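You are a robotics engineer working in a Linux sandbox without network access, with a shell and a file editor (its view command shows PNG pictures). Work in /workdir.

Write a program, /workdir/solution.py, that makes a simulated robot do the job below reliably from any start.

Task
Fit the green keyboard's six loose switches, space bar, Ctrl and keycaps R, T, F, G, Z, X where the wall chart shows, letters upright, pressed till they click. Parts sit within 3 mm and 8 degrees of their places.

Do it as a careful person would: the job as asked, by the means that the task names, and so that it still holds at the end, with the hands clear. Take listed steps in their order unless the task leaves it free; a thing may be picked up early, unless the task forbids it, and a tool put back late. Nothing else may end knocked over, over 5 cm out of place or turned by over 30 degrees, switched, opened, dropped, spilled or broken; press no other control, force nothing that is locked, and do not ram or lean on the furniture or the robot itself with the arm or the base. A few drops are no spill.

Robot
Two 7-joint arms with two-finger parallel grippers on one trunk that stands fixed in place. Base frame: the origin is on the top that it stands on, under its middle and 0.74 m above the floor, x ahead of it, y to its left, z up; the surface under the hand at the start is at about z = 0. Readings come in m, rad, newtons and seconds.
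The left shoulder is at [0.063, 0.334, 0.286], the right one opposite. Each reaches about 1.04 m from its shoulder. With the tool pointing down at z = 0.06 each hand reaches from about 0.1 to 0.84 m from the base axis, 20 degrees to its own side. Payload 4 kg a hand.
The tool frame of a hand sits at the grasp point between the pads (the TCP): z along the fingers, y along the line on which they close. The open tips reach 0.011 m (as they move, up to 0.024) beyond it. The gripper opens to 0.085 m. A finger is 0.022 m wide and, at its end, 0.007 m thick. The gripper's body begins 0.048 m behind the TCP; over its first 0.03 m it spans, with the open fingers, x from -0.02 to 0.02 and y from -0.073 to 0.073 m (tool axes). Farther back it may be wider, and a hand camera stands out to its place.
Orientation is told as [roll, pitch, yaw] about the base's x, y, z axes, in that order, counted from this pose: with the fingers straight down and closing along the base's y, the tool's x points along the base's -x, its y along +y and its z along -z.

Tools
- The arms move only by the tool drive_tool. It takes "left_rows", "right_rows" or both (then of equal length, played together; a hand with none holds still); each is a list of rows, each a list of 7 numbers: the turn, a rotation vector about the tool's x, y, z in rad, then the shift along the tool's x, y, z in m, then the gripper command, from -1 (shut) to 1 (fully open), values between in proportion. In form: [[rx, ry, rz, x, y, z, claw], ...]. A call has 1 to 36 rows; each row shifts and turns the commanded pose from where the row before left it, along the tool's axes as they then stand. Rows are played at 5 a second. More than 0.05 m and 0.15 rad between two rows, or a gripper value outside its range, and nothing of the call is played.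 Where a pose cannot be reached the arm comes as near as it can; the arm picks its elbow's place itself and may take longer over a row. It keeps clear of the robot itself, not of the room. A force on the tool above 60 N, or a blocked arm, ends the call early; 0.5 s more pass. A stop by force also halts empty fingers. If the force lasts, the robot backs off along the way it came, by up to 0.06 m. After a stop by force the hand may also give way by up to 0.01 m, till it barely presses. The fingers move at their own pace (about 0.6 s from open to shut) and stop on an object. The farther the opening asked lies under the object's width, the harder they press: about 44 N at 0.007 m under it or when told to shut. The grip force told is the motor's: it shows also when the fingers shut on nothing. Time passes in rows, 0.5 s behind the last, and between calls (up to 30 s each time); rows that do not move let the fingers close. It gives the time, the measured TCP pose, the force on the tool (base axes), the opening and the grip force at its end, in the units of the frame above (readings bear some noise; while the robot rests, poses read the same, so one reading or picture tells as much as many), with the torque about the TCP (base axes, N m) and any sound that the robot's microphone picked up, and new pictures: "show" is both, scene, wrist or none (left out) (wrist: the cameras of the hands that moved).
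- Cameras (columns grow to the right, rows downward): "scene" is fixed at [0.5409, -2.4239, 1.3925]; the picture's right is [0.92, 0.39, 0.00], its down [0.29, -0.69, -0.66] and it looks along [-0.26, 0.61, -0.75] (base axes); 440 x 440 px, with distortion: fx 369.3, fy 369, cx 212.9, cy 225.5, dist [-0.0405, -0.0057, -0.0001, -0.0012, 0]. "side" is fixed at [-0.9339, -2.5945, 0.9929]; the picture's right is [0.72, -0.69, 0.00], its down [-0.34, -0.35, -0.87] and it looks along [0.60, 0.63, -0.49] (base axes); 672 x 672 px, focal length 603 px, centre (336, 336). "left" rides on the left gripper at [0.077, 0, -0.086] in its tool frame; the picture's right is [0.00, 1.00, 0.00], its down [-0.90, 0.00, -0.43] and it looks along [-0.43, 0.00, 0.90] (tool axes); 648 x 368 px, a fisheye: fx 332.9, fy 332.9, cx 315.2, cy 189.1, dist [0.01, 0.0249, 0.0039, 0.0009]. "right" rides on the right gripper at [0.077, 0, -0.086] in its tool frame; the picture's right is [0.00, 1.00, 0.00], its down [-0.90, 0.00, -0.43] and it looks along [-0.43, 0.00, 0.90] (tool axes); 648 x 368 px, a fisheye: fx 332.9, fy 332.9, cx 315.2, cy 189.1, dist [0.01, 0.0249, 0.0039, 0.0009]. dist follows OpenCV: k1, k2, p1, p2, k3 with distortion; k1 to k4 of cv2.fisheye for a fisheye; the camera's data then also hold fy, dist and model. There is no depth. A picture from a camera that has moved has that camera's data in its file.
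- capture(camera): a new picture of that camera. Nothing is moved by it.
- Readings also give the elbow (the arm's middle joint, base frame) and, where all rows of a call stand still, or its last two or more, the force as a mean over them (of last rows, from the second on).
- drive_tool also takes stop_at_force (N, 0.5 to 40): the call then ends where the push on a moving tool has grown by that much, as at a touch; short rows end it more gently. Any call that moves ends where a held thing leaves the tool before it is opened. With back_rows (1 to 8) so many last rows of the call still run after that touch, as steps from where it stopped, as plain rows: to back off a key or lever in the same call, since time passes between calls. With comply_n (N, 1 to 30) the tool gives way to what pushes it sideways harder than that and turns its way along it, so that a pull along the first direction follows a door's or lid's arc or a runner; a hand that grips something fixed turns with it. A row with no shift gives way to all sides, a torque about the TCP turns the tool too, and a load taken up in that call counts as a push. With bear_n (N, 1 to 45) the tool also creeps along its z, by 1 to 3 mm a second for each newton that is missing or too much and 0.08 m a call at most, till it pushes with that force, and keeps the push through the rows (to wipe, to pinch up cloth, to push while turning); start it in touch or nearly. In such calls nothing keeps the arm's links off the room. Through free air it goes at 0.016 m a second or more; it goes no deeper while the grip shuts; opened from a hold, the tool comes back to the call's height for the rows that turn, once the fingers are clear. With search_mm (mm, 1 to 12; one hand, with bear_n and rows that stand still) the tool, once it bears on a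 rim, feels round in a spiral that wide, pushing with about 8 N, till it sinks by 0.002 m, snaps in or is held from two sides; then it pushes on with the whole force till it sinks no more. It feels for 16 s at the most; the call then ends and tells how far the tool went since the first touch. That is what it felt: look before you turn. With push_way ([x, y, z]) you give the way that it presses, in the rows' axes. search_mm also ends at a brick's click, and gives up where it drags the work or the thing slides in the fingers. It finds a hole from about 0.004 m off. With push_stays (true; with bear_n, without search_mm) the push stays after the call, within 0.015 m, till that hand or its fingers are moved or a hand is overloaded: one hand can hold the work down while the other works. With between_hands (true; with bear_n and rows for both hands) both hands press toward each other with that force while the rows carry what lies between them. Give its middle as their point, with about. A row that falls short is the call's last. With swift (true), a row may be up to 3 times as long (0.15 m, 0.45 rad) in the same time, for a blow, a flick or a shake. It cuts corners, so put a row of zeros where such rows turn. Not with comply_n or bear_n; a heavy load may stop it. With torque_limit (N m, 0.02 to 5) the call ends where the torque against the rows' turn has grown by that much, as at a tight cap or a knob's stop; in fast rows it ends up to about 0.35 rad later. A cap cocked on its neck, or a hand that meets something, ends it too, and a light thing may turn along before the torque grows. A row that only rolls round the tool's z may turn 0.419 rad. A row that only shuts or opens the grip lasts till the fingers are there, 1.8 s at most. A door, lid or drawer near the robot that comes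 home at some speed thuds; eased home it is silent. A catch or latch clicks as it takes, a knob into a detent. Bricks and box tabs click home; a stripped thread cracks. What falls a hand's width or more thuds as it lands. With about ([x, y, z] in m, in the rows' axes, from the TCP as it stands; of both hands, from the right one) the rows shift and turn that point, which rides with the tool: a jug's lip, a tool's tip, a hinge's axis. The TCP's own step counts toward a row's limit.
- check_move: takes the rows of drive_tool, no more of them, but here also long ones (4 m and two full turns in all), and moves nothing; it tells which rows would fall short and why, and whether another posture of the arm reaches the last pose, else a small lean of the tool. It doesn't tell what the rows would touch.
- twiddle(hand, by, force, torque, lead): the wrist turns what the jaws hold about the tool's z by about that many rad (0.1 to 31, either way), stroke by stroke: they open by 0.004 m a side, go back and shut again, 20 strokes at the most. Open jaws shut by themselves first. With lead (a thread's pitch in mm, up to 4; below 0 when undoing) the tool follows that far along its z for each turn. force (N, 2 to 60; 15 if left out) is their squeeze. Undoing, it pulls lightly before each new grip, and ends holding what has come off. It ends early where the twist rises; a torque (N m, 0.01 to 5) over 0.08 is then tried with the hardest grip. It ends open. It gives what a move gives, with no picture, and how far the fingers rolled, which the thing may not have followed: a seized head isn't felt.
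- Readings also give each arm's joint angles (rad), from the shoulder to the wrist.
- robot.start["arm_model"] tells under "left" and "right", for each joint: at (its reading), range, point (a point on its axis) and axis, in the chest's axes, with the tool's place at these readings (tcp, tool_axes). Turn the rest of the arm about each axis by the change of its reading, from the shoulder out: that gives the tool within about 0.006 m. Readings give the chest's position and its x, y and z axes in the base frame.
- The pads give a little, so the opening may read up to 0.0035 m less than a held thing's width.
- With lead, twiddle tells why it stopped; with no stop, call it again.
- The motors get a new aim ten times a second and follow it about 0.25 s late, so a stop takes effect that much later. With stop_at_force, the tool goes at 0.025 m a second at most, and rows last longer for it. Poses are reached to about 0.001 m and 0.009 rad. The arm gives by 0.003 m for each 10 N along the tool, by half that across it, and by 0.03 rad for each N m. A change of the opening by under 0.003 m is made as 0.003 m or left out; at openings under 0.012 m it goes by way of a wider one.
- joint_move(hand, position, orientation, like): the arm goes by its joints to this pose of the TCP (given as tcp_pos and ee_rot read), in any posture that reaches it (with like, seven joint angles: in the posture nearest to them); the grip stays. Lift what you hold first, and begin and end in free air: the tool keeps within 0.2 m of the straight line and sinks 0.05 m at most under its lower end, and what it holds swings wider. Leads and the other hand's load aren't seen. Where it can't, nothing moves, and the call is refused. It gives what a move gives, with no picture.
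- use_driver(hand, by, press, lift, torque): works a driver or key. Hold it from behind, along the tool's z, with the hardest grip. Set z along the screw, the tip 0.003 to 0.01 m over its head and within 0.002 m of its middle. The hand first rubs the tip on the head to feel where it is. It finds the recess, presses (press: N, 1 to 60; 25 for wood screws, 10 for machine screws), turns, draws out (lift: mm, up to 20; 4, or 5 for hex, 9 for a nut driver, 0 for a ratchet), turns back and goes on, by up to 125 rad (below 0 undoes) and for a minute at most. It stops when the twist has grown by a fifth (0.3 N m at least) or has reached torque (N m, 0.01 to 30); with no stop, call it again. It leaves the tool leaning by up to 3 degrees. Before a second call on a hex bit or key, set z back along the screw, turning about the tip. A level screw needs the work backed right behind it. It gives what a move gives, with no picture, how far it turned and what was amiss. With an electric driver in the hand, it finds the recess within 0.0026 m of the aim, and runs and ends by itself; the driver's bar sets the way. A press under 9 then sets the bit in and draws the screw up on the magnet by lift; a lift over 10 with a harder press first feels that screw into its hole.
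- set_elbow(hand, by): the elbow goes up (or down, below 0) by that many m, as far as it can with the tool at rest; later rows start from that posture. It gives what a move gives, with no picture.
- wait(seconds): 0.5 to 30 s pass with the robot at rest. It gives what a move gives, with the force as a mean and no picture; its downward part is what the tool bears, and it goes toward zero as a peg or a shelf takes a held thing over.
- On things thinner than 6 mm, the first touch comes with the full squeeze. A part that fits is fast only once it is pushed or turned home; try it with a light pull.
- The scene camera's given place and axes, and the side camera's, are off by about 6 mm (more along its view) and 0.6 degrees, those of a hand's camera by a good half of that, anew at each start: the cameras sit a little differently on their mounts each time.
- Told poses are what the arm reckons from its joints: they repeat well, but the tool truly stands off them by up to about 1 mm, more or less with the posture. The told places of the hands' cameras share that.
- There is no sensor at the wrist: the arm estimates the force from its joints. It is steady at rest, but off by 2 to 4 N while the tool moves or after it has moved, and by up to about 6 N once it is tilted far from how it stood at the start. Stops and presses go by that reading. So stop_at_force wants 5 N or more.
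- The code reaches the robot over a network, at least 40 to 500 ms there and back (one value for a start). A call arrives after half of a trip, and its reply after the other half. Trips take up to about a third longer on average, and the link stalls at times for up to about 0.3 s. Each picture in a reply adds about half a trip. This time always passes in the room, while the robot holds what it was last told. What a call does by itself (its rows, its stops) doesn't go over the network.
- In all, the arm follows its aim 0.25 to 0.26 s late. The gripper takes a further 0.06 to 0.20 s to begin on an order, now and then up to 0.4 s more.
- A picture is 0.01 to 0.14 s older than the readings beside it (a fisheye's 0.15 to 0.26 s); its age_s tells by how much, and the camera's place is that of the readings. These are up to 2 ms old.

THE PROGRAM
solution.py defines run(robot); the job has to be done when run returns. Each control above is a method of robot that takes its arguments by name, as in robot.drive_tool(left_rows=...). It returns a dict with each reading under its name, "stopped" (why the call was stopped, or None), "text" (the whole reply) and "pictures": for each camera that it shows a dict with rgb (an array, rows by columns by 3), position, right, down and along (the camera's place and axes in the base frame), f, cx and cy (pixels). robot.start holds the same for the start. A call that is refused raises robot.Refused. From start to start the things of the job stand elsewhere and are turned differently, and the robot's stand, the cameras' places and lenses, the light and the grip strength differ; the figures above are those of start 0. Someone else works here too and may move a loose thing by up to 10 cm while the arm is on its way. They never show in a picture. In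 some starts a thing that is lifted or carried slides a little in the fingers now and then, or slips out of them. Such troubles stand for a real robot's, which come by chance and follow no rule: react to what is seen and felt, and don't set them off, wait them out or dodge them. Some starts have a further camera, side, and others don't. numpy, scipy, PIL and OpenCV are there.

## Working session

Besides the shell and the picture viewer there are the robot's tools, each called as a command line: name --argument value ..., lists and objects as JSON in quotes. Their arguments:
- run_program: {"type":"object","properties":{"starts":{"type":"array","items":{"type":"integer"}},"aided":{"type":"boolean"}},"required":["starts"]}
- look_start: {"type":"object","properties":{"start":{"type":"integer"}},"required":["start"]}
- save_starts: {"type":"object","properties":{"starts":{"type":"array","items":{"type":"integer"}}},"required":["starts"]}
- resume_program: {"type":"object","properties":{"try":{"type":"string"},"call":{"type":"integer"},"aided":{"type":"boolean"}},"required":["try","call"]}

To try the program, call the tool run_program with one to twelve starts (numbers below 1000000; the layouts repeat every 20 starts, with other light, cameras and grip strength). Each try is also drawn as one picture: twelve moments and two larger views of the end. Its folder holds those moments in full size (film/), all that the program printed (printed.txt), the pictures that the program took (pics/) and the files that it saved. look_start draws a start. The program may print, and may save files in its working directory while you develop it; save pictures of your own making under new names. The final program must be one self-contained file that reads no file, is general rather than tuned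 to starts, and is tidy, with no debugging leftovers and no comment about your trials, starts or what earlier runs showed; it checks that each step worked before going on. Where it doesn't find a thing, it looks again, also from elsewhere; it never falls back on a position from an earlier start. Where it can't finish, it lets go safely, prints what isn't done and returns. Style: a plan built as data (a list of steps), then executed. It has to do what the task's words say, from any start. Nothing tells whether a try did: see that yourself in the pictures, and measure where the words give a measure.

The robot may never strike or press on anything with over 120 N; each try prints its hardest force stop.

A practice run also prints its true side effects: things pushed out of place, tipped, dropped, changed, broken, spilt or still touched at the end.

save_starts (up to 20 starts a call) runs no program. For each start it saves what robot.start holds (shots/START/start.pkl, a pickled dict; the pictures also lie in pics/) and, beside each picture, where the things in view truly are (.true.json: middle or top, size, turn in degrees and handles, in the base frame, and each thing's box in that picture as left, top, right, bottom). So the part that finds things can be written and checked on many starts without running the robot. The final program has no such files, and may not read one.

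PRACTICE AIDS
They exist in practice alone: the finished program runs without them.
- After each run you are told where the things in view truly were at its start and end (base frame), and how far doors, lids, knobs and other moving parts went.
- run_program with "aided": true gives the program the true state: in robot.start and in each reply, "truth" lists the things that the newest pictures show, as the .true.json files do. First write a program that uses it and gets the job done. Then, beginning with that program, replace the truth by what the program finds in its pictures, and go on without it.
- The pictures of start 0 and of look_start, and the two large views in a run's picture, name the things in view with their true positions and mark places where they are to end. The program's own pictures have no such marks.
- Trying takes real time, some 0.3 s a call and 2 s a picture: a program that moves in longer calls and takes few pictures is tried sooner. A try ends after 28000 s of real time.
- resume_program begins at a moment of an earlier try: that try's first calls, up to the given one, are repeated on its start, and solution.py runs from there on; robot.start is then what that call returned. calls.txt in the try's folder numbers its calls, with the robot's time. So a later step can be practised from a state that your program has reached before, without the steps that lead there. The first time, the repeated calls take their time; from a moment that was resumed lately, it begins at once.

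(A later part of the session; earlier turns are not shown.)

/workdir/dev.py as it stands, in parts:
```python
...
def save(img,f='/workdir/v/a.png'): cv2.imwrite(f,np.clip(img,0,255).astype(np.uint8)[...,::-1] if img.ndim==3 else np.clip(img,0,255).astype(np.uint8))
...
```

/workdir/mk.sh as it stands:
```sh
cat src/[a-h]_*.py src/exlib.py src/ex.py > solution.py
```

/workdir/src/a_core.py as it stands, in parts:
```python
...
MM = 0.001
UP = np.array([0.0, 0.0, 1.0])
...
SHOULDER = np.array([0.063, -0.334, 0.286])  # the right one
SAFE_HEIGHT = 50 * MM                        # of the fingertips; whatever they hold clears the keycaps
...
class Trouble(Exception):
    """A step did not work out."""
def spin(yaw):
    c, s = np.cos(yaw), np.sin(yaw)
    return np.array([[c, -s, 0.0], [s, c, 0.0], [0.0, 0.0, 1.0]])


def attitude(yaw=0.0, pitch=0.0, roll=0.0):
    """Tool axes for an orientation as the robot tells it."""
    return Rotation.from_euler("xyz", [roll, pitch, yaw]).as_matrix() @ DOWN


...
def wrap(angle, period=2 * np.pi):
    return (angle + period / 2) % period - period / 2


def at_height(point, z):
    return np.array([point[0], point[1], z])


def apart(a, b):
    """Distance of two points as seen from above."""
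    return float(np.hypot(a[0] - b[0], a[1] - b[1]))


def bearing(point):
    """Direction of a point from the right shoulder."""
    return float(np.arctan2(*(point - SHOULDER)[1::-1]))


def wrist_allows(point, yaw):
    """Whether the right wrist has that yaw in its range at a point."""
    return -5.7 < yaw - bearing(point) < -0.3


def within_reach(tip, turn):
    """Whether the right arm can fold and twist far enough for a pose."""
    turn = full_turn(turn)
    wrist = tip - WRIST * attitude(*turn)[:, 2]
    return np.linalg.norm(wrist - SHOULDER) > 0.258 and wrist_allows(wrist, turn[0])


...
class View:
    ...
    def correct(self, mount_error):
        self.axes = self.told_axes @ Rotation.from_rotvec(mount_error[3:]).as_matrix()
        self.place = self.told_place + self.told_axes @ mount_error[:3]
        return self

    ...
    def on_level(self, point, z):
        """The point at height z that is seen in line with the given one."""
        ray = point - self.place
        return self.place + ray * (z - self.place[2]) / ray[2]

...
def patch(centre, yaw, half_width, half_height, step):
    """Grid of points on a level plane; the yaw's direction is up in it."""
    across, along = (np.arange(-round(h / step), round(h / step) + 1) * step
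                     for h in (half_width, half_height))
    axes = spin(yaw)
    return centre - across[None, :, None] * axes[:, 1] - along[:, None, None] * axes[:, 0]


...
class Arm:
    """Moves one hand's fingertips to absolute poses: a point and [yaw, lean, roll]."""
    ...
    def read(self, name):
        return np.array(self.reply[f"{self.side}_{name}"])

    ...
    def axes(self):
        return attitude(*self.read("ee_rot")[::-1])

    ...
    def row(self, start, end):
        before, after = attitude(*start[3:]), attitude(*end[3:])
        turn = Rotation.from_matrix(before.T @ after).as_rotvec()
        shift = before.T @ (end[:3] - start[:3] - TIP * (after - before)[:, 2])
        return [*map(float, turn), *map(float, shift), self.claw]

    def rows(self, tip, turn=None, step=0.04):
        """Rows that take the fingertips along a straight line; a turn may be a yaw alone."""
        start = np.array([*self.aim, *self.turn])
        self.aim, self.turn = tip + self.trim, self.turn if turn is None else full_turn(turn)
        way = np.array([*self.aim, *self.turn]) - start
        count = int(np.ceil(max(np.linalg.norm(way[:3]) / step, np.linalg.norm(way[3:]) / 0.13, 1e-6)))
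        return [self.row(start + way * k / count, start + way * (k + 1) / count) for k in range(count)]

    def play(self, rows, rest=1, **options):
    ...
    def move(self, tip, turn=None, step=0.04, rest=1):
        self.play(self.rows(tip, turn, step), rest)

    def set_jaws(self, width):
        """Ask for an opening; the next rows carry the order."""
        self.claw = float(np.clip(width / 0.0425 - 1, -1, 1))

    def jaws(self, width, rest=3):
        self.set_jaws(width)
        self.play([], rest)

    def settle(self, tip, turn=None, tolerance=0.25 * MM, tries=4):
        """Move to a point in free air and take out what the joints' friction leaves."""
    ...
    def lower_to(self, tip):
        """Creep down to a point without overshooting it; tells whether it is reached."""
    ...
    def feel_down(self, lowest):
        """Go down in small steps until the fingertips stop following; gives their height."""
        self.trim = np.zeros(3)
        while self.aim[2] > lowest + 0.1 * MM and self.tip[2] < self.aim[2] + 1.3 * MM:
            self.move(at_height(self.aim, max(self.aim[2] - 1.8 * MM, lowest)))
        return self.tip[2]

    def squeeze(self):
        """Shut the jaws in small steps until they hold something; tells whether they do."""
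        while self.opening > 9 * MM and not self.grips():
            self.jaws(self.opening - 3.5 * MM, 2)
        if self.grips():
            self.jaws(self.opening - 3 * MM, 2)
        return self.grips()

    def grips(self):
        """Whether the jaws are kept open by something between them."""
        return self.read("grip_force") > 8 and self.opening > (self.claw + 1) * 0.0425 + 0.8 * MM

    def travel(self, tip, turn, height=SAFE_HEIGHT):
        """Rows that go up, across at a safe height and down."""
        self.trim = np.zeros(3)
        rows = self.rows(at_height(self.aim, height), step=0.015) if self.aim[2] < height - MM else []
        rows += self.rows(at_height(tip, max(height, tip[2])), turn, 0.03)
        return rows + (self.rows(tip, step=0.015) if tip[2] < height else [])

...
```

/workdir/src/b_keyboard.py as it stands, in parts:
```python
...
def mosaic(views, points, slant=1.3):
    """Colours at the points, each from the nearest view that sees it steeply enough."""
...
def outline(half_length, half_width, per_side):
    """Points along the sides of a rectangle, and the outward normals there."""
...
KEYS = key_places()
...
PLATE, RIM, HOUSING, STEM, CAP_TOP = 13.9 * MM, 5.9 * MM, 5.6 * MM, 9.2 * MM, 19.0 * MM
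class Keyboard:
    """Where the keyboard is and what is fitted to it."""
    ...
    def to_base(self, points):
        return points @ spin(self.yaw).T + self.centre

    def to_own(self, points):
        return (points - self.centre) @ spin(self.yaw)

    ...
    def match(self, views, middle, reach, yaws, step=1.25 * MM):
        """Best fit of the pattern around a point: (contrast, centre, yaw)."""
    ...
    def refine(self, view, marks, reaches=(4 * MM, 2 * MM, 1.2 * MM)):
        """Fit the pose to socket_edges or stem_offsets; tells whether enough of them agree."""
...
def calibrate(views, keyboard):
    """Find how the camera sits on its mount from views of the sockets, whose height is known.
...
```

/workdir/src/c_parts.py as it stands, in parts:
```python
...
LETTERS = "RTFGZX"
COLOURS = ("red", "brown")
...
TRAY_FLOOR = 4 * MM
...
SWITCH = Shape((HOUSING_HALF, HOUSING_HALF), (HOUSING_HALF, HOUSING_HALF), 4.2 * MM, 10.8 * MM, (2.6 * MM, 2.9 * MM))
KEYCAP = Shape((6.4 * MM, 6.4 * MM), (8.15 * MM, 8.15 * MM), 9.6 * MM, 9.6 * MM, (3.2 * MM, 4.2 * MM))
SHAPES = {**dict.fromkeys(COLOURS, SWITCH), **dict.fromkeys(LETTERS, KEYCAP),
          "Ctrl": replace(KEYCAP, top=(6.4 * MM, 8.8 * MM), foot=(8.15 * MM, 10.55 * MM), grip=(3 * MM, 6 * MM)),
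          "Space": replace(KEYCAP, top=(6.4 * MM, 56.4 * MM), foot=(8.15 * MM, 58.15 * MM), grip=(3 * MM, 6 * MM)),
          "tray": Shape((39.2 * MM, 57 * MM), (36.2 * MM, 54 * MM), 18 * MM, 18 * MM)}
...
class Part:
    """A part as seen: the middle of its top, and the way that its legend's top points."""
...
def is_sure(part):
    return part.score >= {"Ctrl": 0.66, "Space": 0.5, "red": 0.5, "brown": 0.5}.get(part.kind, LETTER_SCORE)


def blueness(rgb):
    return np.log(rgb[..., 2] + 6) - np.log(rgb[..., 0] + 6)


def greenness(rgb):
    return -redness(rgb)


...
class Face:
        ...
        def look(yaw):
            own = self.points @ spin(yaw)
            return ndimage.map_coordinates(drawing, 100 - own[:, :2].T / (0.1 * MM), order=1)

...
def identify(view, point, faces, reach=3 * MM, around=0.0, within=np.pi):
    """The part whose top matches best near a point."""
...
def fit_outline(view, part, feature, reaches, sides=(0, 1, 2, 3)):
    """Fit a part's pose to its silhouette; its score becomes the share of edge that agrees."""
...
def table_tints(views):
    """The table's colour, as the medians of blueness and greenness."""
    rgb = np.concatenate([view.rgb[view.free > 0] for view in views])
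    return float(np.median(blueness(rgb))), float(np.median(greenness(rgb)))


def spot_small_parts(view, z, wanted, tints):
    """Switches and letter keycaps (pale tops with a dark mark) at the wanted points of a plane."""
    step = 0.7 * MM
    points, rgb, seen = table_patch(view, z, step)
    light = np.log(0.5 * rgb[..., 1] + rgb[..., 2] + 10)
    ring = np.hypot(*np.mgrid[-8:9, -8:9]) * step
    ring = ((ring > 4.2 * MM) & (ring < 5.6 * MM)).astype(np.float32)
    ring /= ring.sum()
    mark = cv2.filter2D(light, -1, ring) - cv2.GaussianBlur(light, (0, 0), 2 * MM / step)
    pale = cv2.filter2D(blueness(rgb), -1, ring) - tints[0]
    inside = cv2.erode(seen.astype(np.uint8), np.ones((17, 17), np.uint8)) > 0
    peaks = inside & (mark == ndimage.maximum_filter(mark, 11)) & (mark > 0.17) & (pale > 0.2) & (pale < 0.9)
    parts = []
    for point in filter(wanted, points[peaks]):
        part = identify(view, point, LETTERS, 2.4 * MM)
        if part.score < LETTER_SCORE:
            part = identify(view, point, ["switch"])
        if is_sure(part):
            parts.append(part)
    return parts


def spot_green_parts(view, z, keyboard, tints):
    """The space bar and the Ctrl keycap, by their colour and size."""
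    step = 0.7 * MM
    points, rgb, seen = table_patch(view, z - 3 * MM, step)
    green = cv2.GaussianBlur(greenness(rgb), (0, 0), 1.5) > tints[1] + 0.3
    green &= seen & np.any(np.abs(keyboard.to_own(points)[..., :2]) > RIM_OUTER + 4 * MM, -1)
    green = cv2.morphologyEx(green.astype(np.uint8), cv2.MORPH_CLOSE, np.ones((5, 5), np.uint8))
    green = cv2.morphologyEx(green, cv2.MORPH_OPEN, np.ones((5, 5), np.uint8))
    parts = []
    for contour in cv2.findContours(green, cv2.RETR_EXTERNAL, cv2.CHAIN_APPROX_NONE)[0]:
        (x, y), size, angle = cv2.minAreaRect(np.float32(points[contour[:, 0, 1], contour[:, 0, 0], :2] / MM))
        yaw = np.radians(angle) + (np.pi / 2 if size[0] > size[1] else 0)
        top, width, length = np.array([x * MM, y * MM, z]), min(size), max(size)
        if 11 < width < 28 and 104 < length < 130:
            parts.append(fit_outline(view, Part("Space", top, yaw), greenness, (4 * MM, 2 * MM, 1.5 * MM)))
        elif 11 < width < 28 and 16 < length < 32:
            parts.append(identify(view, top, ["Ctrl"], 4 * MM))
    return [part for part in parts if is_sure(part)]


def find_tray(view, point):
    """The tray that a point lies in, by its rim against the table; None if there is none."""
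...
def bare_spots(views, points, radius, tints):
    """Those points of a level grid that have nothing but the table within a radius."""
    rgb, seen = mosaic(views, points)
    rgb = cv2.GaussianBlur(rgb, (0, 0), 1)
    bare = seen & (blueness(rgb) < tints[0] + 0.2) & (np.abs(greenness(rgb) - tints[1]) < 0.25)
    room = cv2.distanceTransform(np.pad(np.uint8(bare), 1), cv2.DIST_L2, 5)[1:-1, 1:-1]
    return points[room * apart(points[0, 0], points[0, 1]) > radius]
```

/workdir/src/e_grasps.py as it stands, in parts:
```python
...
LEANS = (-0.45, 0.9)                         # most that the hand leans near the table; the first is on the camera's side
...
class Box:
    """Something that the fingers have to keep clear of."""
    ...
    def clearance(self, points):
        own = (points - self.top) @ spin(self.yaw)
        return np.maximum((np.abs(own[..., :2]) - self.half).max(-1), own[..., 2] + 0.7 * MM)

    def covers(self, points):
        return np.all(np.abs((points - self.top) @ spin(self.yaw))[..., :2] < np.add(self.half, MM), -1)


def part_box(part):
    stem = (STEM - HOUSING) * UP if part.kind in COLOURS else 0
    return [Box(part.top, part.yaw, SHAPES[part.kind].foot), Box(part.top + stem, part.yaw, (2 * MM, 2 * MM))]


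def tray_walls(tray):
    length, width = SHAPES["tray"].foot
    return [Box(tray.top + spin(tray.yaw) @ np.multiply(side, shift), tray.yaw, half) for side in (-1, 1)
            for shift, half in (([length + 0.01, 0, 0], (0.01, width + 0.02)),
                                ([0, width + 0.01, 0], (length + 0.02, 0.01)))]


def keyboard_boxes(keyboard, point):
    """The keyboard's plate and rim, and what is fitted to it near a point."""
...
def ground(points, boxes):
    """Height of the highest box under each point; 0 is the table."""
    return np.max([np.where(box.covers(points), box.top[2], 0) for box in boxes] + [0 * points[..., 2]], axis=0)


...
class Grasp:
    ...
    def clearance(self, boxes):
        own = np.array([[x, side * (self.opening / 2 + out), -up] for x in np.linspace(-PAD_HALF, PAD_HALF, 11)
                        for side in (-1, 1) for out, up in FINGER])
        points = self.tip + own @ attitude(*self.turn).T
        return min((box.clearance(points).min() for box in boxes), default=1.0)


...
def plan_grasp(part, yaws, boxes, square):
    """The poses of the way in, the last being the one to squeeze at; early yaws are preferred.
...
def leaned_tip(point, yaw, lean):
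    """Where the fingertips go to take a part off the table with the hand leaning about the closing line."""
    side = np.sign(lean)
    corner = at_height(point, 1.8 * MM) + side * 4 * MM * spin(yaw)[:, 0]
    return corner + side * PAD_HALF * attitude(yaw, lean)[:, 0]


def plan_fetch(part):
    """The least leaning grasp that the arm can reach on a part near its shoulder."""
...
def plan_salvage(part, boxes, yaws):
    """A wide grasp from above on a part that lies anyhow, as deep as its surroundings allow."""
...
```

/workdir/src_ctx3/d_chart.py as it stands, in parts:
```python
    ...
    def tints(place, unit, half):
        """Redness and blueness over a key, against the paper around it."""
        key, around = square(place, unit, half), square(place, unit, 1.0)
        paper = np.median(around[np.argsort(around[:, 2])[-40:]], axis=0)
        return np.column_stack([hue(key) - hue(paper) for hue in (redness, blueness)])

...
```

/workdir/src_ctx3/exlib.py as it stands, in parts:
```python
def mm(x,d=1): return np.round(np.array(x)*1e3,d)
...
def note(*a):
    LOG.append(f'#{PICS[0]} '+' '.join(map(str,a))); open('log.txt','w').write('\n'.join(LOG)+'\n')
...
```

```bash
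cd /workdir && cat >> src/c_parts.py <<'EOF'


def lump_on_table(view, point, tints):
    """The thing on the bare table that is nearest to a point: the middle and yaw of its outline."""
    points = patch(at_height(point, 6 * MM), 0, 45 * MM, 45 * MM, 0.5 * MM)
    rgb, seen = mosaic([view], points)
    odd = seen & ~is_table(cv2.GaussianBlur(rgb, (0, 0), 1.5), tints)
    odd = cv2.morphologyEx(np.uint8(odd), cv2.MORPH_CLOSE, np.ones((7, 7), np.uint8))
    lumps = [(at_height(middle, 6 * MM), yaw) for middle, yaw, width, _ in outlines(odd, points) if width > 7 * MM]
    return min(lumps, key=lambda lump: apart(lump[0], point), default=None)
EOF
python - <<'EOF'
def sub(f,a,b):
    s=open(f).read(); assert s.count(a)==1,(f,a,s.count(a)); open(f,'w').write(s.replace(a,b))
f='/workdir/src/c_parts.py'
sub(f,'''    rgb = cv2.GaussianBlur(rgb, (0, 0), 1)
    bare = seen & (blueness(rgb) < tints[0] + 0.2) & (np.abs(greenness(rgb) - tints[1]) < 0.25)
''','''    bare = seen & is_table(cv2.GaussianBlur(rgb, (0, 0), 1), tints)
''')
sub(f,'''def spot_small_parts(''','''def is_table(rgb, tints):
    return (blueness(rgb) < tints[0] + 0.2) & (np.abs(greenness(rgb) - tints[1]) < 0.25)


def outlines(mask, points):
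    """The least rectangle around each blob of a mask: middle, yaw (across it), width and length."""
    for contour in cv2.findContours(mask, cv2.RETR_EXTERNAL, cv2.CHAIN_APPROX_NONE)[0]:
        middle, size, angle = cv2.minAreaRect(np.float32(points[contour[:, 0, 1], contour[:, 0, 0], :2] / MM))
        yaw = np.radians(angle) + (np.pi / 2 if size[0] > size[1] else 0)
        yield np.multiply(middle, MM), yaw, min(size) * MM, max(size) * MM


def spot_small_parts(''')
sub(f,'''    for contour in cv2.findContours(green, cv2.RETR_EXTERNAL, cv2.CHAIN_APPROX_NONE)[0]:
        (x, y), size, angle = cv2.minAreaRect(np.float32(points[contour[:, 0, 1], contour[:, 0, 0], :2] / MM))
        yaw = np.radians(angle) + (np.pi / 2 if size[0] > size[1] else 0)
        top, width, length = np.array([x * MM, y * MM, z]), min(size), max(size)
        if 11 < width < 28 and 104 < length < 130:
            parts.append(fit_outline(view, Part("Space", top, yaw), greenness, (4 * MM, 2 * MM, 1.5 * MM)))
        elif 11 < width < 28 and 16 < length < 32:
            parts.append(identify(view, top, ["Ctrl"], 4 * MM))
''','''    for middle, yaw, width, length in outlines(green, points):
        top = at_height(middle, z)
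        if 11 < width / MM < 28 and 104 < length / MM < 130:
            parts.append(fit_outline(view, Part("Space", top, yaw), greenness, (4 * MM, 2 * MM, 1.5 * MM)))
        elif 11 < width / MM < 28 and 16 < length / MM < 32:
            parts.append(identify(view, top, ["Ctrl"], 4 * MM))
''')
EOF
cat > src/f_job.py <<'EOF'


# ---------------------------------------------------------------- the job

CHART_POSES = ((0.44, 0.06, 0.39), (0.44, -0.06, 0.42), (0.44, 0.18, 0.36), (0.36, 0.06, 0.44))
SURVEY_PLACES = ((0.41, -0.2), (0.25, -0.2), (0.25, 0.17), (0.41, 0.17))
SURVEY_HEIGHT = 0.16
EMPTY_SOCKETS = np.array([0, -0.09, 0])      # their middle, in the keyboard's frame
# Over the empty sockets: the fingertips' place, and their yaw.
CALIBRATION_POSES = (((0.04, -0.03, 0.08), 0), ((0, 0, 0.03), 0.5), ((0, 0, 0.03), -0.8),
                     ((0, 0, 0.03), -2.0), ((0, 0, 0.03), -3.0))
OVERHEAD = np.array([55 * MM, 0, 0])         # from a point to the fingertips, with the camera above the point
TRIES = 8
TAPS = 16
ROLLS = 9


def face_of(kind):
    return "switch" if kind in COLOURS else kind


@dataclass
class Hold:
    """A part in the jaws: its pose relative to the hand, and its width between them."""
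    kind: str
    top: np.ndarray
    yaw: float
    width: float


class Job:
    def __init__(self, robot):
        self.robot, self.arm = robot, Arm(robot, "right")
        self.keyboard = Keyboard()
        self.chart, self.tints, self.hold = {}, None, None
        self.loose = []                      # parts that stand upright on the table or in a tray
        self.before = []                     # views of the present part's way, from before it was moved
        self.trail = []                      # where the present part has been since it was first touched

    # ------------------------------------------------------------ getting ready

    def park_left_hand(self):
        left = Arm(self.robot, "left")
        left.set_jaws(0)
        yaw = 1.0 + 0.4 * left.read("joint angles")[6]
        left.play(left.rows(np.array([0.3, left.tip[1], 0.33])) + left.rows(np.array([0.2, 0.6, 0.33]), yaw))

    def read_chart(self):
        self.arm.set_jaws(0)
        for place in CHART_POSES:
            self.chart = read_chart(self.arm.look(self.arm.rows(np.array(place), (0, -1.4, 0))), self.keyboard.sockets)
            if self.chart:
                return
        raise Trouble("the wall chart is not made out")

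    def survey(self, places=SURVEY_PLACES):
        self.arm.set_jaws(0)
        return [self.arm.look(self.arm.travel(at_height(place, SURVEY_HEIGHT), 0, SURVEY_HEIGHT)) for place in places]

    def find_keyboard(self, views):
        """Find the keyboard in some views, then look at it from above; gives that view."""
        arm, keyboard = self.arm, self.keyboard
        _, centre, yaw = keyboard.match(views, np.array([0.3, 0.05, 0]), 0.25, np.arange(-0.6, 0.61, 0.06))
        view = arm.look(arm.travel(centre + spin(yaw) @ [0.03, 0, 0.13], yaw))
        score, centre, yaw = keyboard.match([view], centre, 0.05, yaw + np.arange(-5, 6) * 0.02)
        note('kb', score, mm(centre), yaw)
        if score < 0.12:
            raise Trouble("the keyboard is not found")
        keyboard.centre, keyboard.yaw = centre, yaw
        return view

    def study_table(self):
        arm, keyboard = self.arm, self.keyboard
        overview = self.survey()
        self.tints = table_tints(overview)
        views = [self.find_keyboard(overview)]
        views += [arm.look(arm.rows(keyboard.to_base(EMPTY_SOCKETS + place), keyboard.yaw + yaw))
                  for place, yaw in CALIBRATION_POSES]
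        plate = keyboard.to_base(EMPTY_SOCKETS + 9 * MM * UP)
        arm.play(arm.travel(plate, keyboard.yaw, plate[2] + 0.02))
        keyboard.centre[2] = self.touch(at_height(plate, PLATE))
        if abs(keyboard.centre[2] - PLATE) > 1.9 * MM:
            keyboard.centre[2] = PLATE
            raise Trouble("the keyboard's plate is not felt where it was seen")
        arm.mount_error = calibrate(views, keyboard)
        note('cal', mm(arm.mount_error), mm(keyboard.centre, 2), keyboard.yaw); np.save('cal.npy', [*arm.mount_error, *keyboard.centre, keyboard.yaw])
        self.note_parts([view.correct(arm.mount_error) for view in overview])

    # ------------------------------------------------------------ finding parts

    def note_parts(self, views):
        seen = []
        for view in views:
            seen += spot_small_parts(view, 14 * MM, lambda point: not self.keyboard.covers(point), self.tints)
            seen += spot_green_parts(view, KEYCAP.height, self.keyboard, self.tints)
        self.loose = []
        for part in sorted(seen, key=lambda part: -part.score):
            if all(apart(part.top, other.top) > 9 * MM for other in self.loose):
                self.loose.append(part)
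        note('loose', ' '.join(part.kind for part in self.loose))

    def look_down_on(self, point):
        """A close view with the camera above a point."""
        self.arm.set_jaws(9 * MM)
        for height, yaw in product((SAFE_HEIGHT, 0.08, 0.12, 0.18), (0.0, -0.6, -1.2)):
            tip = at_height(point + spin(yaw) @ OVERHEAD, height)
            if within_reach(tip, yaw):
                return self.arm.look(self.arm.travel(tip, yaw, height))
        raise Trouble("the camera cannot be brought over the part")

    def recognise(self, view, part, reach, within=0.6):
        """The same part in another view, or None."""
        if part.kind == "Space":
            found = fit_outline(view, part, greenness, (reach, 2 * MM, 1.5 * MM))
        else:
            found = identify(view, part.top, [face_of(part.kind)], reach, part.yaw, within)
        return found if is_sure(found) else None

    def find(self, kind):
        """Look closely at a loose part of a kind; gives the part and the view."""
        for attempt in range(2):
            if attempt:
                self.note_parts(self.survey())
            alike = [part for part in self.loose if face_of(part.kind) == face_of(kind)]
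            while alike:
                guess = min(alike, key=lambda part: (part.kind != kind, apart(part.top, (self.trail or [0 * UP])[-1])))
                view = self.look_down_on(guess.top)
                part = self.recognise(view, guess, 5 * MM)
                note(' seen', guess.kind, part and (part.kind, round(part.score, 2)))
                self.loose = [other for other in self.loose if other is not guess] + [part] * bool(part)
                alike = [other for other in alike if other is not guess]
                if part and part.kind == kind:
                    return part, view
        raise Trouble(f"no loose {kind} is to be seen")

    def surroundings(self, view, point):
        """Boxes for what is under and near a point, and the yaw of the tray or keyboard there."""
        tray = find_tray(view, point)
        near = spot_small_parts(view, 14 * MM, lambda other: 9 * MM < apart(other, point) < 0.06
                                and not self.keyboard.covers(other), self.tints)
        boxes = [box for other in near for box in part_box(other)] + [Box(0 * UP, 0, (9, 9))]
        if tray:
            boxes += tray_boxes(tray)
        if self.keyboard.covers(point, 0.04):
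            boxes += keyboard_boxes(self.keyboard, point)
        return boxes, (tray or self.keyboard).yaw

    def bare_spot(self, kind, near, suits=lambda spot: True):
        """A place on the table with room for a part and the fingers around it."""
        views = self.survey(SURVEY_PLACES[:2])
        self.before += views
        points = patch(np.array([0.32, -0.18, 0]), 0, 0.27, 0.19, 2 * MM)
        spots = bare_spots(views, points, 72 * MM if kind == "Space" else 55 * MM, self.tints)
        for spot in sorted(spots, key=lambda spot: apart(spot, near)):
            if apart(spot, SHOULDER) > 0.28 and suits(spot):
                return spot
        raise Trouble("there is no bare place on the table")

    # ------------------------------------------------------------ picking up

    def grasp_yaws(self, part, key):
        """Yaws of the hand that suit both the part and its place, best first."""
        quarters = {"Space": (-1, 1, -3), "Ctrl": (-2, -1, 0, -3)}.get(part.kind, (0, -1, -2, -3))
        yaws = []
        for quarter in quarters:
            turn = quarter * np.pi / 2
            if wrist_allows(self.keyboard.key(key), self.keyboard.yaw + turn) or part.kind == "Space":
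                yaws += [yaw for yaw in wrap(part.yaw + turn) - np.array([0, 2 * np.pi]) if wrist_allows(part.top, yaw)]
        if not yaws:
            raise Trouble(f"the wrist cannot turn to the {part.kind}")
        return yaws[:2]

    def touch(self, top):
        """Feel for the height of a top with the fingertips."""
        self.arm.move(top + 2.5 * MM * UP, step=0.01, rest=0)
        self.arm.move(top - 2.5 * MM * UP, step=2 * MM)
        return self.arm.tip[2]

    def note_way(self, start, end):
        """Look along the way that a part is going to be carried, to know it should the part fall."""
        count = int(np.ceil(np.linalg.norm((end - start)[:2] / [0.09, 0.18])))
        self.before += [self.look_down_on(point) for point in np.linspace(end, start, count, endpoint=False)]

    def pick_up(self, kind, key):
        arm = self.arm
        part, view = self.find(kind)
        if not self.trail:
            self.before = [view]
            self.note_way(part.top, self.keyboard.key(key))
        if not within_reach(part.top, bearing(part.top) - np.pi):
            self.fetch(part)
            part, view = self.find(kind)
        boxes, square = self.surroundings(view, part.top)
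        part.top = view.on_level(part.top, ground(part.top, boxes) + SHAPES[kind].height)
        if kind in COLOURS:
            part.yaw = square + wrap(part.yaw - square, np.pi / 2)
        poses = plan_grasp(part, self.grasp_yaws(part, key), boxes, square)
        view = arm.look(arm.travel(part.top + 30 * MM * UP, poses[0].turn[0]))
        again = self.recognise(view, part, 3 * MM) if kind != "Space" else part
        if not again:
            raise Trouble(f"the {kind} is no longer where it was")
        self.take_over(part)
        height = self.touch(again.top)
        if abs(height - part.top[2]) > 1.9 * MM:
            note(' felt', mm(height - part.top[2]))
            raise Trouble(f"the {kind} is not felt where it was seen")
        shift = (view.on_level(again.top, height) if kind != "Space" else at_height(part.top, height)) - part.top
        note(' pick', kind, 'seen-shift', mm(shift), 'turn', np.degrees(poses[0].turn - [part.yaw, 0, 0]).round(), 'clear', mm([pose.clearance(boxes) for pose in poses]))
        poses = [replace(pose, tip=pose.tip + shift, top=pose.top + shift) for pose in poses]
        self.close_on(poses)
        self.hold = Hold(kind, arm.axes.T @ (poses[-1].top - arm.tip), part.yaw - poses[0].turn[0], poses[-1].width)
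        arm.move(poses[-1].tip + 8 * MM * UP, step=4 * MM, rest=0)

    def take_over(self, part):
        """From here on the part may be moved."""
        self.loose = [other for other in self.loose if other is not part]
        self.trail.append(part.top)

    def close_on(self, poses):
        """Go in through the poses of a grasp and squeeze; checks that the part is between the jaws."""
        arm, entry, grasp = self.arm, poses[0], poses[-1]
        start = entry.tip - (entry.top[2] - entry.tip[2] + 3 * MM) * attitude(*entry.turn)[:, 2]
        arm.move(start + 2 * MM * UP, rest=0)
        arm.set_jaws(entry.opening)
        arm.move(start + 2 * MM * UP, entry.turn, rest=2)
        arm.settle(start)
        clear = arm.lower_to(entry.tip)
        note('  in', mm(arm.axes.T @ (arm.tip - entry.tip)), arm.read("contact_force")[2])
        if clear:
            arm.jaws(entry.opening - 3 * MM, 2)
        if clear and grasp is not entry:
            arm.move(at_height(grasp.tip, entry.tip[2]), [grasp.turn[0], *entry.turn[1:]], step=MM, rest=0)
            arm.move(at_height(grasp.tip, entry.tip[2]), grasp.turn, rest=0)
            clear = arm.lower_to(grasp.tip)
            note('  in2', mm(arm.axes.T @ (arm.tip - grasp.tip)), arm.read("contact_force")[2], mm(arm.opening))
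        if not clear:
            raise Trouble("something is in the fingers' way")
        arm.jaws(grasp.width - 3 * MM, 3)
        note('  shut', mm(arm.axes.T @ (arm.tip - grasp.tip)), mm(arm.opening), arm.read("grip_force"))
        if abs(arm.opening - grasp.width) > 1.5 * MM or not arm.grips():
            raise Trouble("the jaws did not close on the part")

    # ------------------------------------------------------------ moving parts about on the table

    def grab(self, grasp):
        """Take hold of something whose place and width are only roughly known, and lift it a little."""
        arm = self.arm
        arm.set_jaws(grasp.opening)
        above = at_height(grasp.tip, grasp.top[2] + 0.02)
        arm.play(arm.travel(at_height(above, max(above[2], SAFE_HEIGHT)), grasp.turn), 0)
        arm.move(at_height(grasp.tip, max(grasp.tip[2], grasp.top[2]) + 8 * MM), step=0.01)
        depth = arm.feel_down(grasp.tip[2])
        arm.move(at_height(arm.aim, depth + 0.4 * MM * (depth > grasp.tip[2] + 0.7 * MM)), rest=0)
        held = arm.squeeze()
        note('  grab', mm(arm.tip - grasp.tip), np.degrees(grasp.turn).round(), mm(grasp.opening), mm(arm.opening), held)
        if not held:
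            raise Trouble("the jaws closed on nothing")
        arm.move(arm.aim + 8 * MM * UP, step=4 * MM, rest=0)

    def set_down(self, tip, turn, height=SAFE_HEIGHT):
        """Let what the jaws hold down onto the table; `tip` is as low as the fingertips may go."""
        arm = self.arm
        arm.play(arm.travel(at_height(tip, min(height, tip[2] + 16 * MM)), turn, height))
        self.trail.append(tip)
        arm.move(at_height(tip, arm.feel_down(tip[2]) + 0.3 * MM), rest=0)
        note('  down', mm(arm.tip - tip), arm.grips())
        self.let_go(8 * MM)

    def let_go(self, spare=4 * MM):
        self.arm.jaws(self.arm.opening + spare)
        self.hold = None
        self.arm.move(self.arm.aim + 12 * MM * UP, step=5 * MM, rest=0)

    def fetch(self, part):
        """Move a part from near the shoulder, where the hand has to lean, to where it can come straight down."""
        grasp = plan_fetch(part)
        lead = grasp.tip - at_height(part.top, 0)
        spot = self.bare_spot(part.kind, part.top, lambda spot: within_reach(spot + lead, grasp.turn))
        note(' fetch', mm(part.top), np.degrees(grasp.turn).round(), mm(spot))
        self.take_over(part)
        self.grab(grasp)
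        self.set_down(spot + lead, grasp.turn, grasp.tip[2] + 16 * MM)
        self.loose.append(replace(part, top=at_height(spot, part.top[2])))

    def stand_up(self, kind, spot):
        """Roll a part on the bare table over one edge after another until it stands upright."""
        for _ in range(ROLLS):
            view = self.look_down_on(spot)
            lump = lump_on_table(view, spot, self.tints)
            if not lump:
                break
            middle, yaw = lump
            top = view.on_level(middle, SHAPES[kind].height)
            part = self.recognise(view, Part(kind, top, yaw), 5 * MM, np.pi)
            note('  lump', mm(middle), round(yaw, 2), part and (part.kind, round(part.score, 2)))
            if part:
                return self.loose.append(part)
            if kind == "Space":
                break
            sideways = bearing(spot) - 1.5 * np.pi
            yaw = sideways + wrap(yaw - sideways, np.pi / 2)
            self.grab(Grasp(leaned_tip(middle, yaw, LEANS[1]), np.array([yaw, LEANS[1], 0]), top, 0, 32 * MM))
            yaw += np.pi / 2
            self.set_down(leaned_tip(spot, yaw, LEANS[0]), [yaw, LEANS[0], 0], 22 * MM)
        raise Trouble(f"the {kind} does not come to stand upright")

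    def changes(self, kind):
        """Places along the part's way where something has come or gone, the likeliest first."""
        return []

    def retrieve(self, kind, rough):
        """Find a part that has been touched or dropped, and leave it standing upright off the keyboard."""
        for guess in self.changes(kind):
            view = self.look_down_on(guess.top)
            boxes, _ = self.surroundings(view, guess.top)
            support = ground(patch(guess.top, 0, 4 * MM, 4 * MM, MM), boxes).max()
            guess.top = at_height(guess.top, support + SHAPES[kind].height)
            part = self.recognise(view, guess, 6 * MM, np.pi)
            note(' astray', mm(guess.top), part and (part.kind, round(part.score, 2), mm(part.top).tolist()))
            if part and support <= TRAY_FLOOR and not rough:
                return self.loose.append(part)
            if part:
                yaws = [(part.yaw + quarter * np.pi / 2, 0) for quarter in range(-5, 3) if kind != "Space" or quarter % 2]
            else:
                yaws = [(yaw, abs(wrap(yaw - guess.yaw, np.pi / 2)) * 3 * MM) for yaw in np.radians(np.arange(15, -166, -15))]
            grasp = plan_salvage(part or guess, boxes, [(yaw, cost + 0.2 * MM * abs(yaw)) for yaw, cost in yaws])
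            spot = self.bare_spot(kind, guess.top)
            self.trail.append(guess.top)
            self.grab(grasp)
            self.set_down(at_height(spot, 1.5 * MM), bearing(spot) - np.pi)
            return self.stand_up(kind, spot)

    def free_hand(self, kind):
        """After a trouble: put down what the jaws still hold, and raise them."""
        arm = self.arm
        if self.hold and arm.grips():
            spot = self.bare_spot(kind, arm.tip)
            self.set_down(at_height(spot, 1.5 * MM), bearing(spot) - np.pi)
        elif arm.grips():
            self.let_go()
        elif self.trail:
            self.trail.append(arm.tip)
        self.hold = None
        arm.move(at_height(arm.aim, max(arm.aim[2], SAFE_HEIGHT)), step=0.01, rest=0)

    # ------------------------------------------------------------ fitting

    def sight_keyboard(self, tip_of, yaw_of, marks):
        """Go to a pose given relative to the keyboard and measure the keyboard from there."""
        arm, keyboard = self.arm, self.keyboard
        for attempt in range(3):
            view = arm.look(arm.travel(tip_of(), yaw_of(), tip_of()[2]))
            score, centre, _ = keyboard.match([view], keyboard.centre, 0.11, [keyboard.yaw])
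            before = keyboard.centre
            if score > 0.1 and apart(centre, keyboard.centre) < 5 * MM and keyboard.refine(view, marks):
                note('  kb', round(score, 2), mm(keyboard.centre - before)[:2])
                return view
            note('  kb lost', round(score, 2), mm(centre - before))
            self.find_keyboard([arm.look(arm.travel(keyboard.to_base(np.array([0.03, 0, 0.18])), keyboard.yaw))])
        raise Trouble("the keyboard cannot be measured")

    def measure_hold(self, view):
        """Update where the part sits in the jaws, if the light shows it."""
        hold = self.hold
        if not self.arm.grips():
            raise Trouble(f"the {hold.kind} has left the jaws")
        part = Part(hold.kind, view.tip + view.tool_axes @ hold.top, view.yaw + hold.yaw)
        if hold.kind in COLOURS:
            part = fit_outline(view, part, paleness, (3 * MM, MM, MM))
        elif hold.kind == "Space":
            part = fit_outline(view, part, greenness, (3 * MM, 1.5 * MM))
        else:
            part = identify(view, part.top, [hold.kind], 4 * MM, part.yaw, 0.3)
        top = view.tool_axes.T @ (part.top - view.tip)
        note('  hold', mm(hold.top), mm(top), round(part.score, 2), round(wrap(part.yaw - view.yaw - hold.yaw), 3))
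        if hold.kind != "Space" and part.score > 0.6 and abs(top[1]) < 1.5 * MM:
            hold.top = top

    def carry_height(self, key):
        """Height of the fingertips at which the held part just clears what is on the keyboard along its way."""
        keyboard, hold = self.keyboard, self.hold
        way = np.linspace(self.arm.tip, keyboard.key(key), 30)
        over_caps = hold.kind not in COLOURS or any(
            apart(point, keyboard.key(name)) < 0.04 for point in way for name in keyboard.caps)
        return keyboard.centre[2] + (CAP_TOP if over_caps else STEM) + 4 * MM + SHAPES[hold.kind].height + hold.top[2]

    def bring_over(self, key, marks):
        """Carry the part over its key; gives the hand's yaw there and the way from the tips to the part's top."""
        keyboard, hold = self.keyboard, self.hold
        period = np.pi if hold.kind == "Space" else 2 * np.pi
        turn = wrap(-hold.yaw + period / 2 - 0.5, period) - period / 2 + 0.5
        height = self.carry_height(key)
        view = self.sight_keyboard(lambda: at_height(keyboard.key(key), height), lambda: keyboard.yaw + turn, marks)
        self.measure_hold(view)
        return keyboard.yaw + turn, attitude(keyboard.yaw + turn) @ hold.top

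    def tap(self, point):
        """Lift the held switch and set it down lightly at a point, coming from one side; gives where it lands."""
        arm = self.arm
        arm.play(arm.rows(at_height(arm.aim, point[2] + 1.5 * MM)) + arm.rows(point + np.array([2, 2, 2]) * MM)
                 + arm.rows(point + 1.5 * MM * UP, step=1.5 * MM) + arm.rows(point - 1.8 * MM * UP, step=1.2 * MM))
        if not arm.grips():
            raise Trouble("the switch has left the jaws")
        return arm.tip

    def insert_switch(self, key):
        """Tap the held switch on the plate, each time where the socket most likely is, until it sinks in."""
        arm, keyboard = self.arm, self.keyboard
        for attempt in range(2):
            yaw, lead = self.bring_over(key, keyboard.socket_edges)
            tip = keyboard.key(key, SWITCH.height) - lead
            arm.move(tip + 4 * MM * UP, yaw, step=0.015, rest=0)
            beside = tip + np.array([1.5, 1.5, 0]) * MM
            landed = self.tap(beside)
            slack, plate = at_height(beside - landed, 0), landed[2]
            # A switch that meets the plate early hangs lower in the jaws, so is farther from the slanted camera.
            tip = at_height(tip + 0.65 * (plate - tip[2]) * attitude(yaw)[:, 0], plate)
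            out = [f'dz {mm(plate - beside[2])} slack {mm(slack)[:2]}']
            places = patch(np.zeros(3), 0, 2 * MM, 2 * MM, 0.1 * MM)
            likely = 1 / (1 + (np.linalg.norm(places, axis=-1) / (0.6 * MM)) ** 2) ** 2
            for tap in range(TAPS):
                target = tip + places.reshape(-1, 3)[cv2.blur(likely, (5, 5)).argmax()]
                landed = self.tap(at_height(target + slack, plate))
                out.append(' '.join(map(str, mm(target - tip)[:2])) + '>' + ' '.join(map(str, mm(landed - tip))))
                if landed[2] < plate - 0.75 * MM:
                    note('  sunk', tap + 1, '|'.join(out))
                    return self.let_go()
                plate = max(plate, landed[2])
                slack = np.clip(slack + 0.5 * at_height(target - landed, 0), -2.5 * MM, 2.5 * MM)
                likely[np.all(np.abs(tip + places - landed)[..., :2] < 0.25 * MM, -1)] *= 0.15
            note('  not sunk', '|'.join(out))
        raise Trouble(f"the switch does not sink into the socket of {key}")

    def set_keycap(self, key):
        """Let the held keycap down onto its stem, the fingers staying above the keycaps around it."""
        arm, keyboard = self.arm, self.keyboard
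        yaw, lead = self.bring_over(key, keyboard.stem_offsets)
        tip = keyboard.key(key, CAP_TOP + MM) - lead
        if key in LETTERS:
            tip[2] = keyboard.centre[2] + CAP_TOP + 0.7 * MM
        arm.settle(tip + 2 * MM * UP, yaw)
        arm.move(tip, step=MM)
        note('  set', mm(arm.tip - tip), arm.read("contact_force")[2])
        self.let_go()

    def sits_on(self, view, kind, key):
        """Whether a view shows the part on its key, upright and in place."""
        keyboard = self.keyboard
        place = Part(kind, keyboard.key(key, HOUSING + MM if kind in COLOURS else CAP_TOP), keyboard.yaw)
        part = self.recognise(view, place, 3 * MM)
        note('  on key', part and (part.kind, round(part.score, 2), mm(keyboard.to_own(part.top) - KEYS[key])[:2].tolist(), float(round(np.degrees(part.yaw - place.yaw), 1))))
        return bool(part) and apart(part.top, place.top) < 2 * MM and abs(wrap(part.yaw - place.yaw)) < 0.1

    def inspect(self, kind, key):
        keyboard = self.keyboard
        self.arm.set_jaws(0)
        view = self.sight_keyboard(lambda: at_height(keyboard.to_base(KEYS[key] + OVERHEAD), SAFE_HEIGHT),
                                   lambda: keyboard.yaw,
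                                   keyboard.socket_edges if kind in COLOURS else keyboard.stem_offsets)
        return self.sits_on(view, kind, key)

    def press(self, kind, key):
        """Press with the shut fingers, which stay off the neighbours, until the part snaps in."""
        arm, keyboard = self.arm, self.keyboard
        crosswise = kind in COLOURS or key in ("Space", "Ctrl", "X")
        aside = {"Home": (0, 1), "R": (2, 0), "T": (2, 0), "F": (-2, 0), "G": (-2, 0), "Z": (-2, 0), "X": (0, -2)}
        above, seated = (STEM + 4 * MM, HOUSING) if kind in COLOURS else (CAP_TOP + 4 * MM, CAP_TOP - 3 * MM)
        tip = keyboard.to_base(KEYS[key] + [*np.multiply(aside.get(key, (0, 0)), MM), above])
        arm.set_jaws(0)
        arm.play(arm.travel(tip + 5 * MM * UP, keyboard.yaw - crosswise * np.pi / 2), 0)
        arm.settle(tip)
        arm.heard = ""
        out = []
        for overtravel in np.array([2, 5, 7, 9, 11, 13]) * MM:
            arm.move(at_height(tip, keyboard.centre[2] + seated - overtravel), step=2 * MM)
            out.append((float(mm(arm.tip[2] - keyboard.centre[2])), float(arm.read("contact_force")[2])))
            if "snap" in arm.heard:
                break
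        note('  press', arm.heard, out)
        arm.move(tip, step=4 * MM, rest=0)
        if "snap" not in arm.heard:
            raise Trouble(f"{key} did not click home")

    def fit(self, kind, key):
        """Fit one part; each try goes on from where the one before has left it."""
        keyboard = self.keyboard
        self.trail, placed = [], False
        for attempt in range(TRIES):
            try:
                if attempt:
                    self.free_hand(kind)
                if not (placed and self.inspect(kind, key)):
                    placed = False
                    if self.trail:
                        self.retrieve(kind, attempt % 3 == 0)
                    self.pick_up(kind, key)
                    (self.insert_switch if kind in COLOURS else self.set_keycap)(key)
                    placed = True
                    if not self.inspect(kind, key):
                        raise Trouble(f"the {kind} does not sit on {key}")
                self.press(kind, key)
                return keyboard.sockets.discard(key) if kind in COLOURS else keyboard.caps.add(key)
            except Trouble as trouble:
                note('TROUBLE', trouble, mm(self.arm.tip)); print(key, str(trouble)[:70])
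                reason = trouble
        self.free_hand(kind)
        raise reason
EOF
python - <<'EOF'
def sub(f,a,b):
    s=open(f).read(); assert s.count(a)==1,(f,a,s.count(a)); open(f,'w').write(s.replace(a,b))
f='/workdir/src/e_grasps.py'
sub(f,'''def tray_walls(tray):
    length, width = SHAPES["tray"].foot
    return [Box(tray.top + spin(tray.yaw) @ np.multiply(side, shift), tray.yaw, half) for side in (-1, 1)
            for shift, half in (([length + 0.01, 0, 0], (0.01, width + 0.02)),
                                ([0, width + 0.01, 0], (length + 0.02, 0.01)))]
''','''def tray_boxes(tray):
    """A tray's floor and its four walls."""
    length, width = SHAPES["tray"].foot
    wall = 2 * MM
    return [Box(at_height(tray.top, TRAY_FLOOR), tray.yaw, (length, width))] + [
        Box(tray.top + spin(tray.yaw) @ np.multiply(side, shift), tray.yaw, half) for side in (-1, 1)
        for shift, half in (([length + wall, 0, 0], (wall, width + 2 * wall)),
                            ([0, width + wall, 0], (length + 2 * wall, wall)))]
''')
EOF
cat > src/ex.py <<'EOF'
def T(job,word,near=None):
    return [(t['name'],mm(t['centre'],0).tolist(),t.get('yaw'),t.get('tilt'),t.get('foot_top_z')) for t in job.arm.reply.get('truth',[]) if word in t['name'] and (near is None or apart(t['centre'],near)<0.03)]
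def run(robot):
    job=Job(robot); job.park_left_hand(); job.read_chart(); job.study_table(); arm=job.arm
    for yaw,lean in ((0,0),(-1.5,0)):
        r=robot.check_move(right_rows=[arm.row(np.array([*arm.aim,*arm.turn]),np.array([0.2,-0.25,0.02,yaw,lean,0]))]); note(list(r),r['text'])
    r=robot.check_move(right_rows=[arm.row(np.array([*arm.aim,*arm.turn]),np.array([0.35,-0.2,0.02,0,0,0]))]); note(r['text'])
    # keyed test
    gy=job.grasp_yaws
    for q,key in ((1,'0'),(2,'-'),(0,'='),(0,'Back')):
        note('==',key,q,arm.reply['time'])
        job.trail=[]
        try:
            job.grasp_yaws=lambda part,key:[part.yaw-q*np.pi/2]
            job.pick_up('red',key); job.hold.yaw=0.0
            job.insert_switch(key); job.inspect('red',key); note(T(job,'switch',job.keyboard.key(key))); job.press('red',key); job.keyboard.sockets.discard(key)
            job.inspect('red',key); note(T(job,'switch',job.keyboard.key(key)))
        except Trouble as e: note('TROUBLE',e); job.free_hand('red')
    job.grasp_yaws=gy
    for kind in ('Space','Ctrl'):
        note('==',kind,arm.reply['time'])
        try: job.fit(kind,kind)
        except Trouble as e: note('FAILED',e)
    for kind in ('brown','T'):
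        note('== roll',kind,arm.reply['time'])
        try:
            job.trail=[]
            spot=job.bare_spot(kind,np.array([0.38,0,0])); note(mm(spot))
            job.pick_up(kind,'O'); job.set_down(at_height(spot,1.5*MM),bearing(spot)-np.pi)
            rec=job.recognise; n=[0]
            def once(*a):
                n[0]+=1; note(T(job,'',spot)); return rec(*a) if n[0]>1 else None
            job.recognise=once
            job.stand_up(kind,spot)
        except Trouble as e: note('TROUBLE',e); job.free_hand(kind)
        job.recognise=rec
    arm.play(arm.travel(np.array([0.35,0,0.2]),0))
EOF
sh mk.sh && python -c "import solution"
```

```text
(no output)
```

run_program --starts '[62,63]' --aided true

```text
start 62: the program ran to its end; ended at 703 s after 402 calls; force stops 0; side effects: none; picture: runs/023_start62/film.png
truly, at the start (base frame, m): red key switch middle [0.332, 0.058, 0.01], turned -121.0 degrees; red key switch middle [0.334, 0.023, 0.01], turned -100.0 degrees; red key switch middle [0.337, -0.009, 0.01], turned -89.0 degrees; red key switch middle [0.364, 0.059, 0.01], turned -72.0 degrees; brown key switch middle [0.366, 0.029, 0.01], turned -75.0 degrees; brown key switch middle [0.369, -0.007, 0.01], turned -77.0 degrees; letter keycap middle [0.341, 0.223, 0.009], turned -72.0 degrees; letter keycap middle [0.338, 0.187, 0.009], turned -98.0 degrees; letter keycap middle [0.337, 0.155, 0.009], turned -77.0 degrees; letter keycap middle [0.376, 0.221, 0.009], turned -92.0 degrees; letter keycap middle [0.375, 0.186, 0.009], turned -77.0 degrees; letter keycap middle [0.371, 0.15, 0.009], turned -83.0 degrees; space bar middle [0.264, -0.179, 0.005], turned 64.0 degrees; control keycap middle [0.188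, -0.232, 0.005], turned -57.0 degrees; keycap middle [0.47, -0.03, 0.028], turned -81.0 degrees; keycap middle [0.465, 0.0, 0.028], turned -81.0 degrees
truly, at the end (base frame, m): red key switch middle [0.265, 0.026, 0.014], turned 93.0 degrees; red key switch middle [0.264, 0.045, 0.014], turned 3.0 degrees; red key switch middle [0.266, 0.007, 0.014], turned -87.0 degrees; red key switch middle [0.267, -0.021, 0.014], turned -87.0 degrees; brown key switch middle [0.436, -0.183, 0.008], turned -154.0 degrees; brown key switch middle [0.369, -0.007, 0.01], turned -78.0 degrees; letter keycap middle [0.341, 0.223, 0.009], turned -72.0 degrees; letter keycap middle [0.338, 0.187, 0.009], turned -98.0 degrees; letter keycap middle [0.337, 0.155, 0.009], turned -77.0 degrees; letter keycap middle [0.376, 0.221, 0.009], turned -92.0 degrees; letter keycap middle [0.375, 0.186, 0.009], turned -77.0 degrees; letter keycap middle [0.371, 0.15, 0.009], turned -83.0 degrees; space bar middle [0.185, 0.111, 0.028], turned 90.0 degrees; control keycap middle [0.18, 0.229, 0.028], turned -90.0 degrees; rechargeable battery middle [0.48, -0.202, 0.007], turned -82.0 degrees; keycap middle [0.47, -0.03, 0.028], turned -81.0 degrees
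truly, parts that move: desk fan vanes turns from 0 (shut) to 180 (open) degrees: 0 at the start, 0 to 0 on the way, 0 at the end; page down key socket slides from 0 (shut) to 0 (open) mm: -0 at the start, -0 to -0 on the way, -0 at the end; page up key socket slides from 0 (shut) to 0 (open) mm: -0 at the start, -0 to -0 on the way, -0 at the end; back key socket slides from 0 (shut) to 0 (open) mm: -0 at the start, -0 to 0.1 on the way, -0 at the end; backslash key socket slides from 0 (shut) to 0 (open) mm: -0 at the start, -0 to -0 on the way, -0 at the end; quote key socket slides from 0 (shut) to 0 (open) mm: -0 at the start, -0 to -0 on the way, -0 at the end; shift key socket slides from 0 (shut) to 0 (open) mm: -0 at the start, -0 to -0 on the way, -0 at the end; switch stem slides from 0 (shut) to 3 (open) mm: -0 at the start, -0 to 3.2 on the way, -0 at the end

start 63: the program ran to its end; ended at 853 s after 417 calls; force stops 0; side effects: none; picture: runs/023_start63/film.png
truly, at the start (base frame, m): red key switch middle [0.387, -0.013, 0.01], turned -133.0 degrees; red key switch middle [0.383, -0.047, 0.01], turned -111.0 degrees; red key switch middle [0.38, -0.079, 0.01], turned -100.0 degrees; red key switch middle [0.419, -0.017, 0.01], turned -83.0 degrees; brown key switch middle [0.416, -0.048, 0.01], turned -86.0 degrees; brown key switch middle [0.411, -0.084, 0.01], turned -89.0 degrees; letter keycap middle [0.393, 0.18, 0.009], turned -69.0 degrees; letter keycap middle [0.392, 0.144, 0.009], turned -95.0 degrees; letter keycap middle [0.392, 0.111, 0.009], turned -74.0 degrees; letter keycap middle [0.427, 0.18, 0.009], turned -89.0 degrees; letter keycap middle [0.429, 0.145, 0.009], turned -73.0 degrees; letter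 keycap middle [0.427, 0.109, 0.009], turned -80.0 degrees; space bar middle [0.216, -0.218, 0.005], turned 51.0 degrees; control keycap middle [0.356, -0.191, 0.005], turned 108.0 degrees; kettle lid middle [0.611, 0.354, 0.215], turned to -0.0 degrees (shut 0.0, open 82.0); lid middle [0.71, 0.15, 0.21], turned -90.0 degrees
truly, at the end (base frame, m): red key switch middle [0.315, -0.025, 0.014], turned 93.0 degrees; red key switch middle [0.314, -0.006, 0.014], turned 3.0 degrees; red key switch middle [0.316, -0.044, 0.014], turned -87.0 degrees; red key switch middle [0.317, -0.073, 0.014], turned -87.0 degrees; brown key switch middle [0.38, -0.151, 0.006], turned 120.0 degrees; brown key switch middle [0.412, -0.082, 0.01], turned -89.0 degrees; letter keycap middle [0.393, 0.18, 0.009], turned -69.0 degrees; letter keycap middle [0.43, -0.189, 0.005], turned 111.0 degrees; letter keycap middle [0.392, 0.112, 0.009], turned -74.0 degrees; letter keycap middle [0.428, 0.18, 0.009], turned -89.0 degrees; letter keycap middle [0.429, 0.145, 0.009], turned -73.0 degrees; letter keycap middle [0.427, 0.109, 0.009], turned -80.0 degrees; space bar middle [0.235, 0.059, 0.028], turned -90.0 degrees; control keycap middle [0.229, 0.177, 0.028], turned -91.0 degrees; home key socket middle [0.318, -0.101, 0.007], slid to -0.0 (shut 0.0, open 0.0); page up key socket middle [0.3, -0.102, 0.007], slid to -0.0 (shut 0.0, open 0.0)
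truly, parts that move: kettle lid turns from 0 (shut) to 82 (open) degrees: -0 at the start, -0 to -0 on the way, -0 at the end; home key socket slides from 0 (shut) to 0 (open) mm: -0 at the start, -0 to -0 on the way, -0 at the end; right key socket slides from 0 (shut) to 0 (open) mm: -0 at the start, -0 to -0 on the way, -0 at the end; end key socket slides from 0 (shut) to 0 (open) mm: -0 at the start, -0 to -0 on the way, -0 at the end; back key socket slides from 0 (shut) to 0 (open) mm: -0 at the start, -0 to 0.1 on the way, 0.1 at the end; backslash key socket slides from 0 (shut) to 0 (open) mm: -0 at the start, -0 to -0 on the way, -0 at the end; quote key socket slides from 0 (shut) to 0 (open) mm: -0 at the start, -0 to -0 on the way, -0 at the end; shift key socket slides from 0 (shut) to 0 (open) mm: -0 at the start, -0 to -0 on the way, -0 at the end
Space the jaws closed on nothing
Ctrl the keyboard cannot be measured
```

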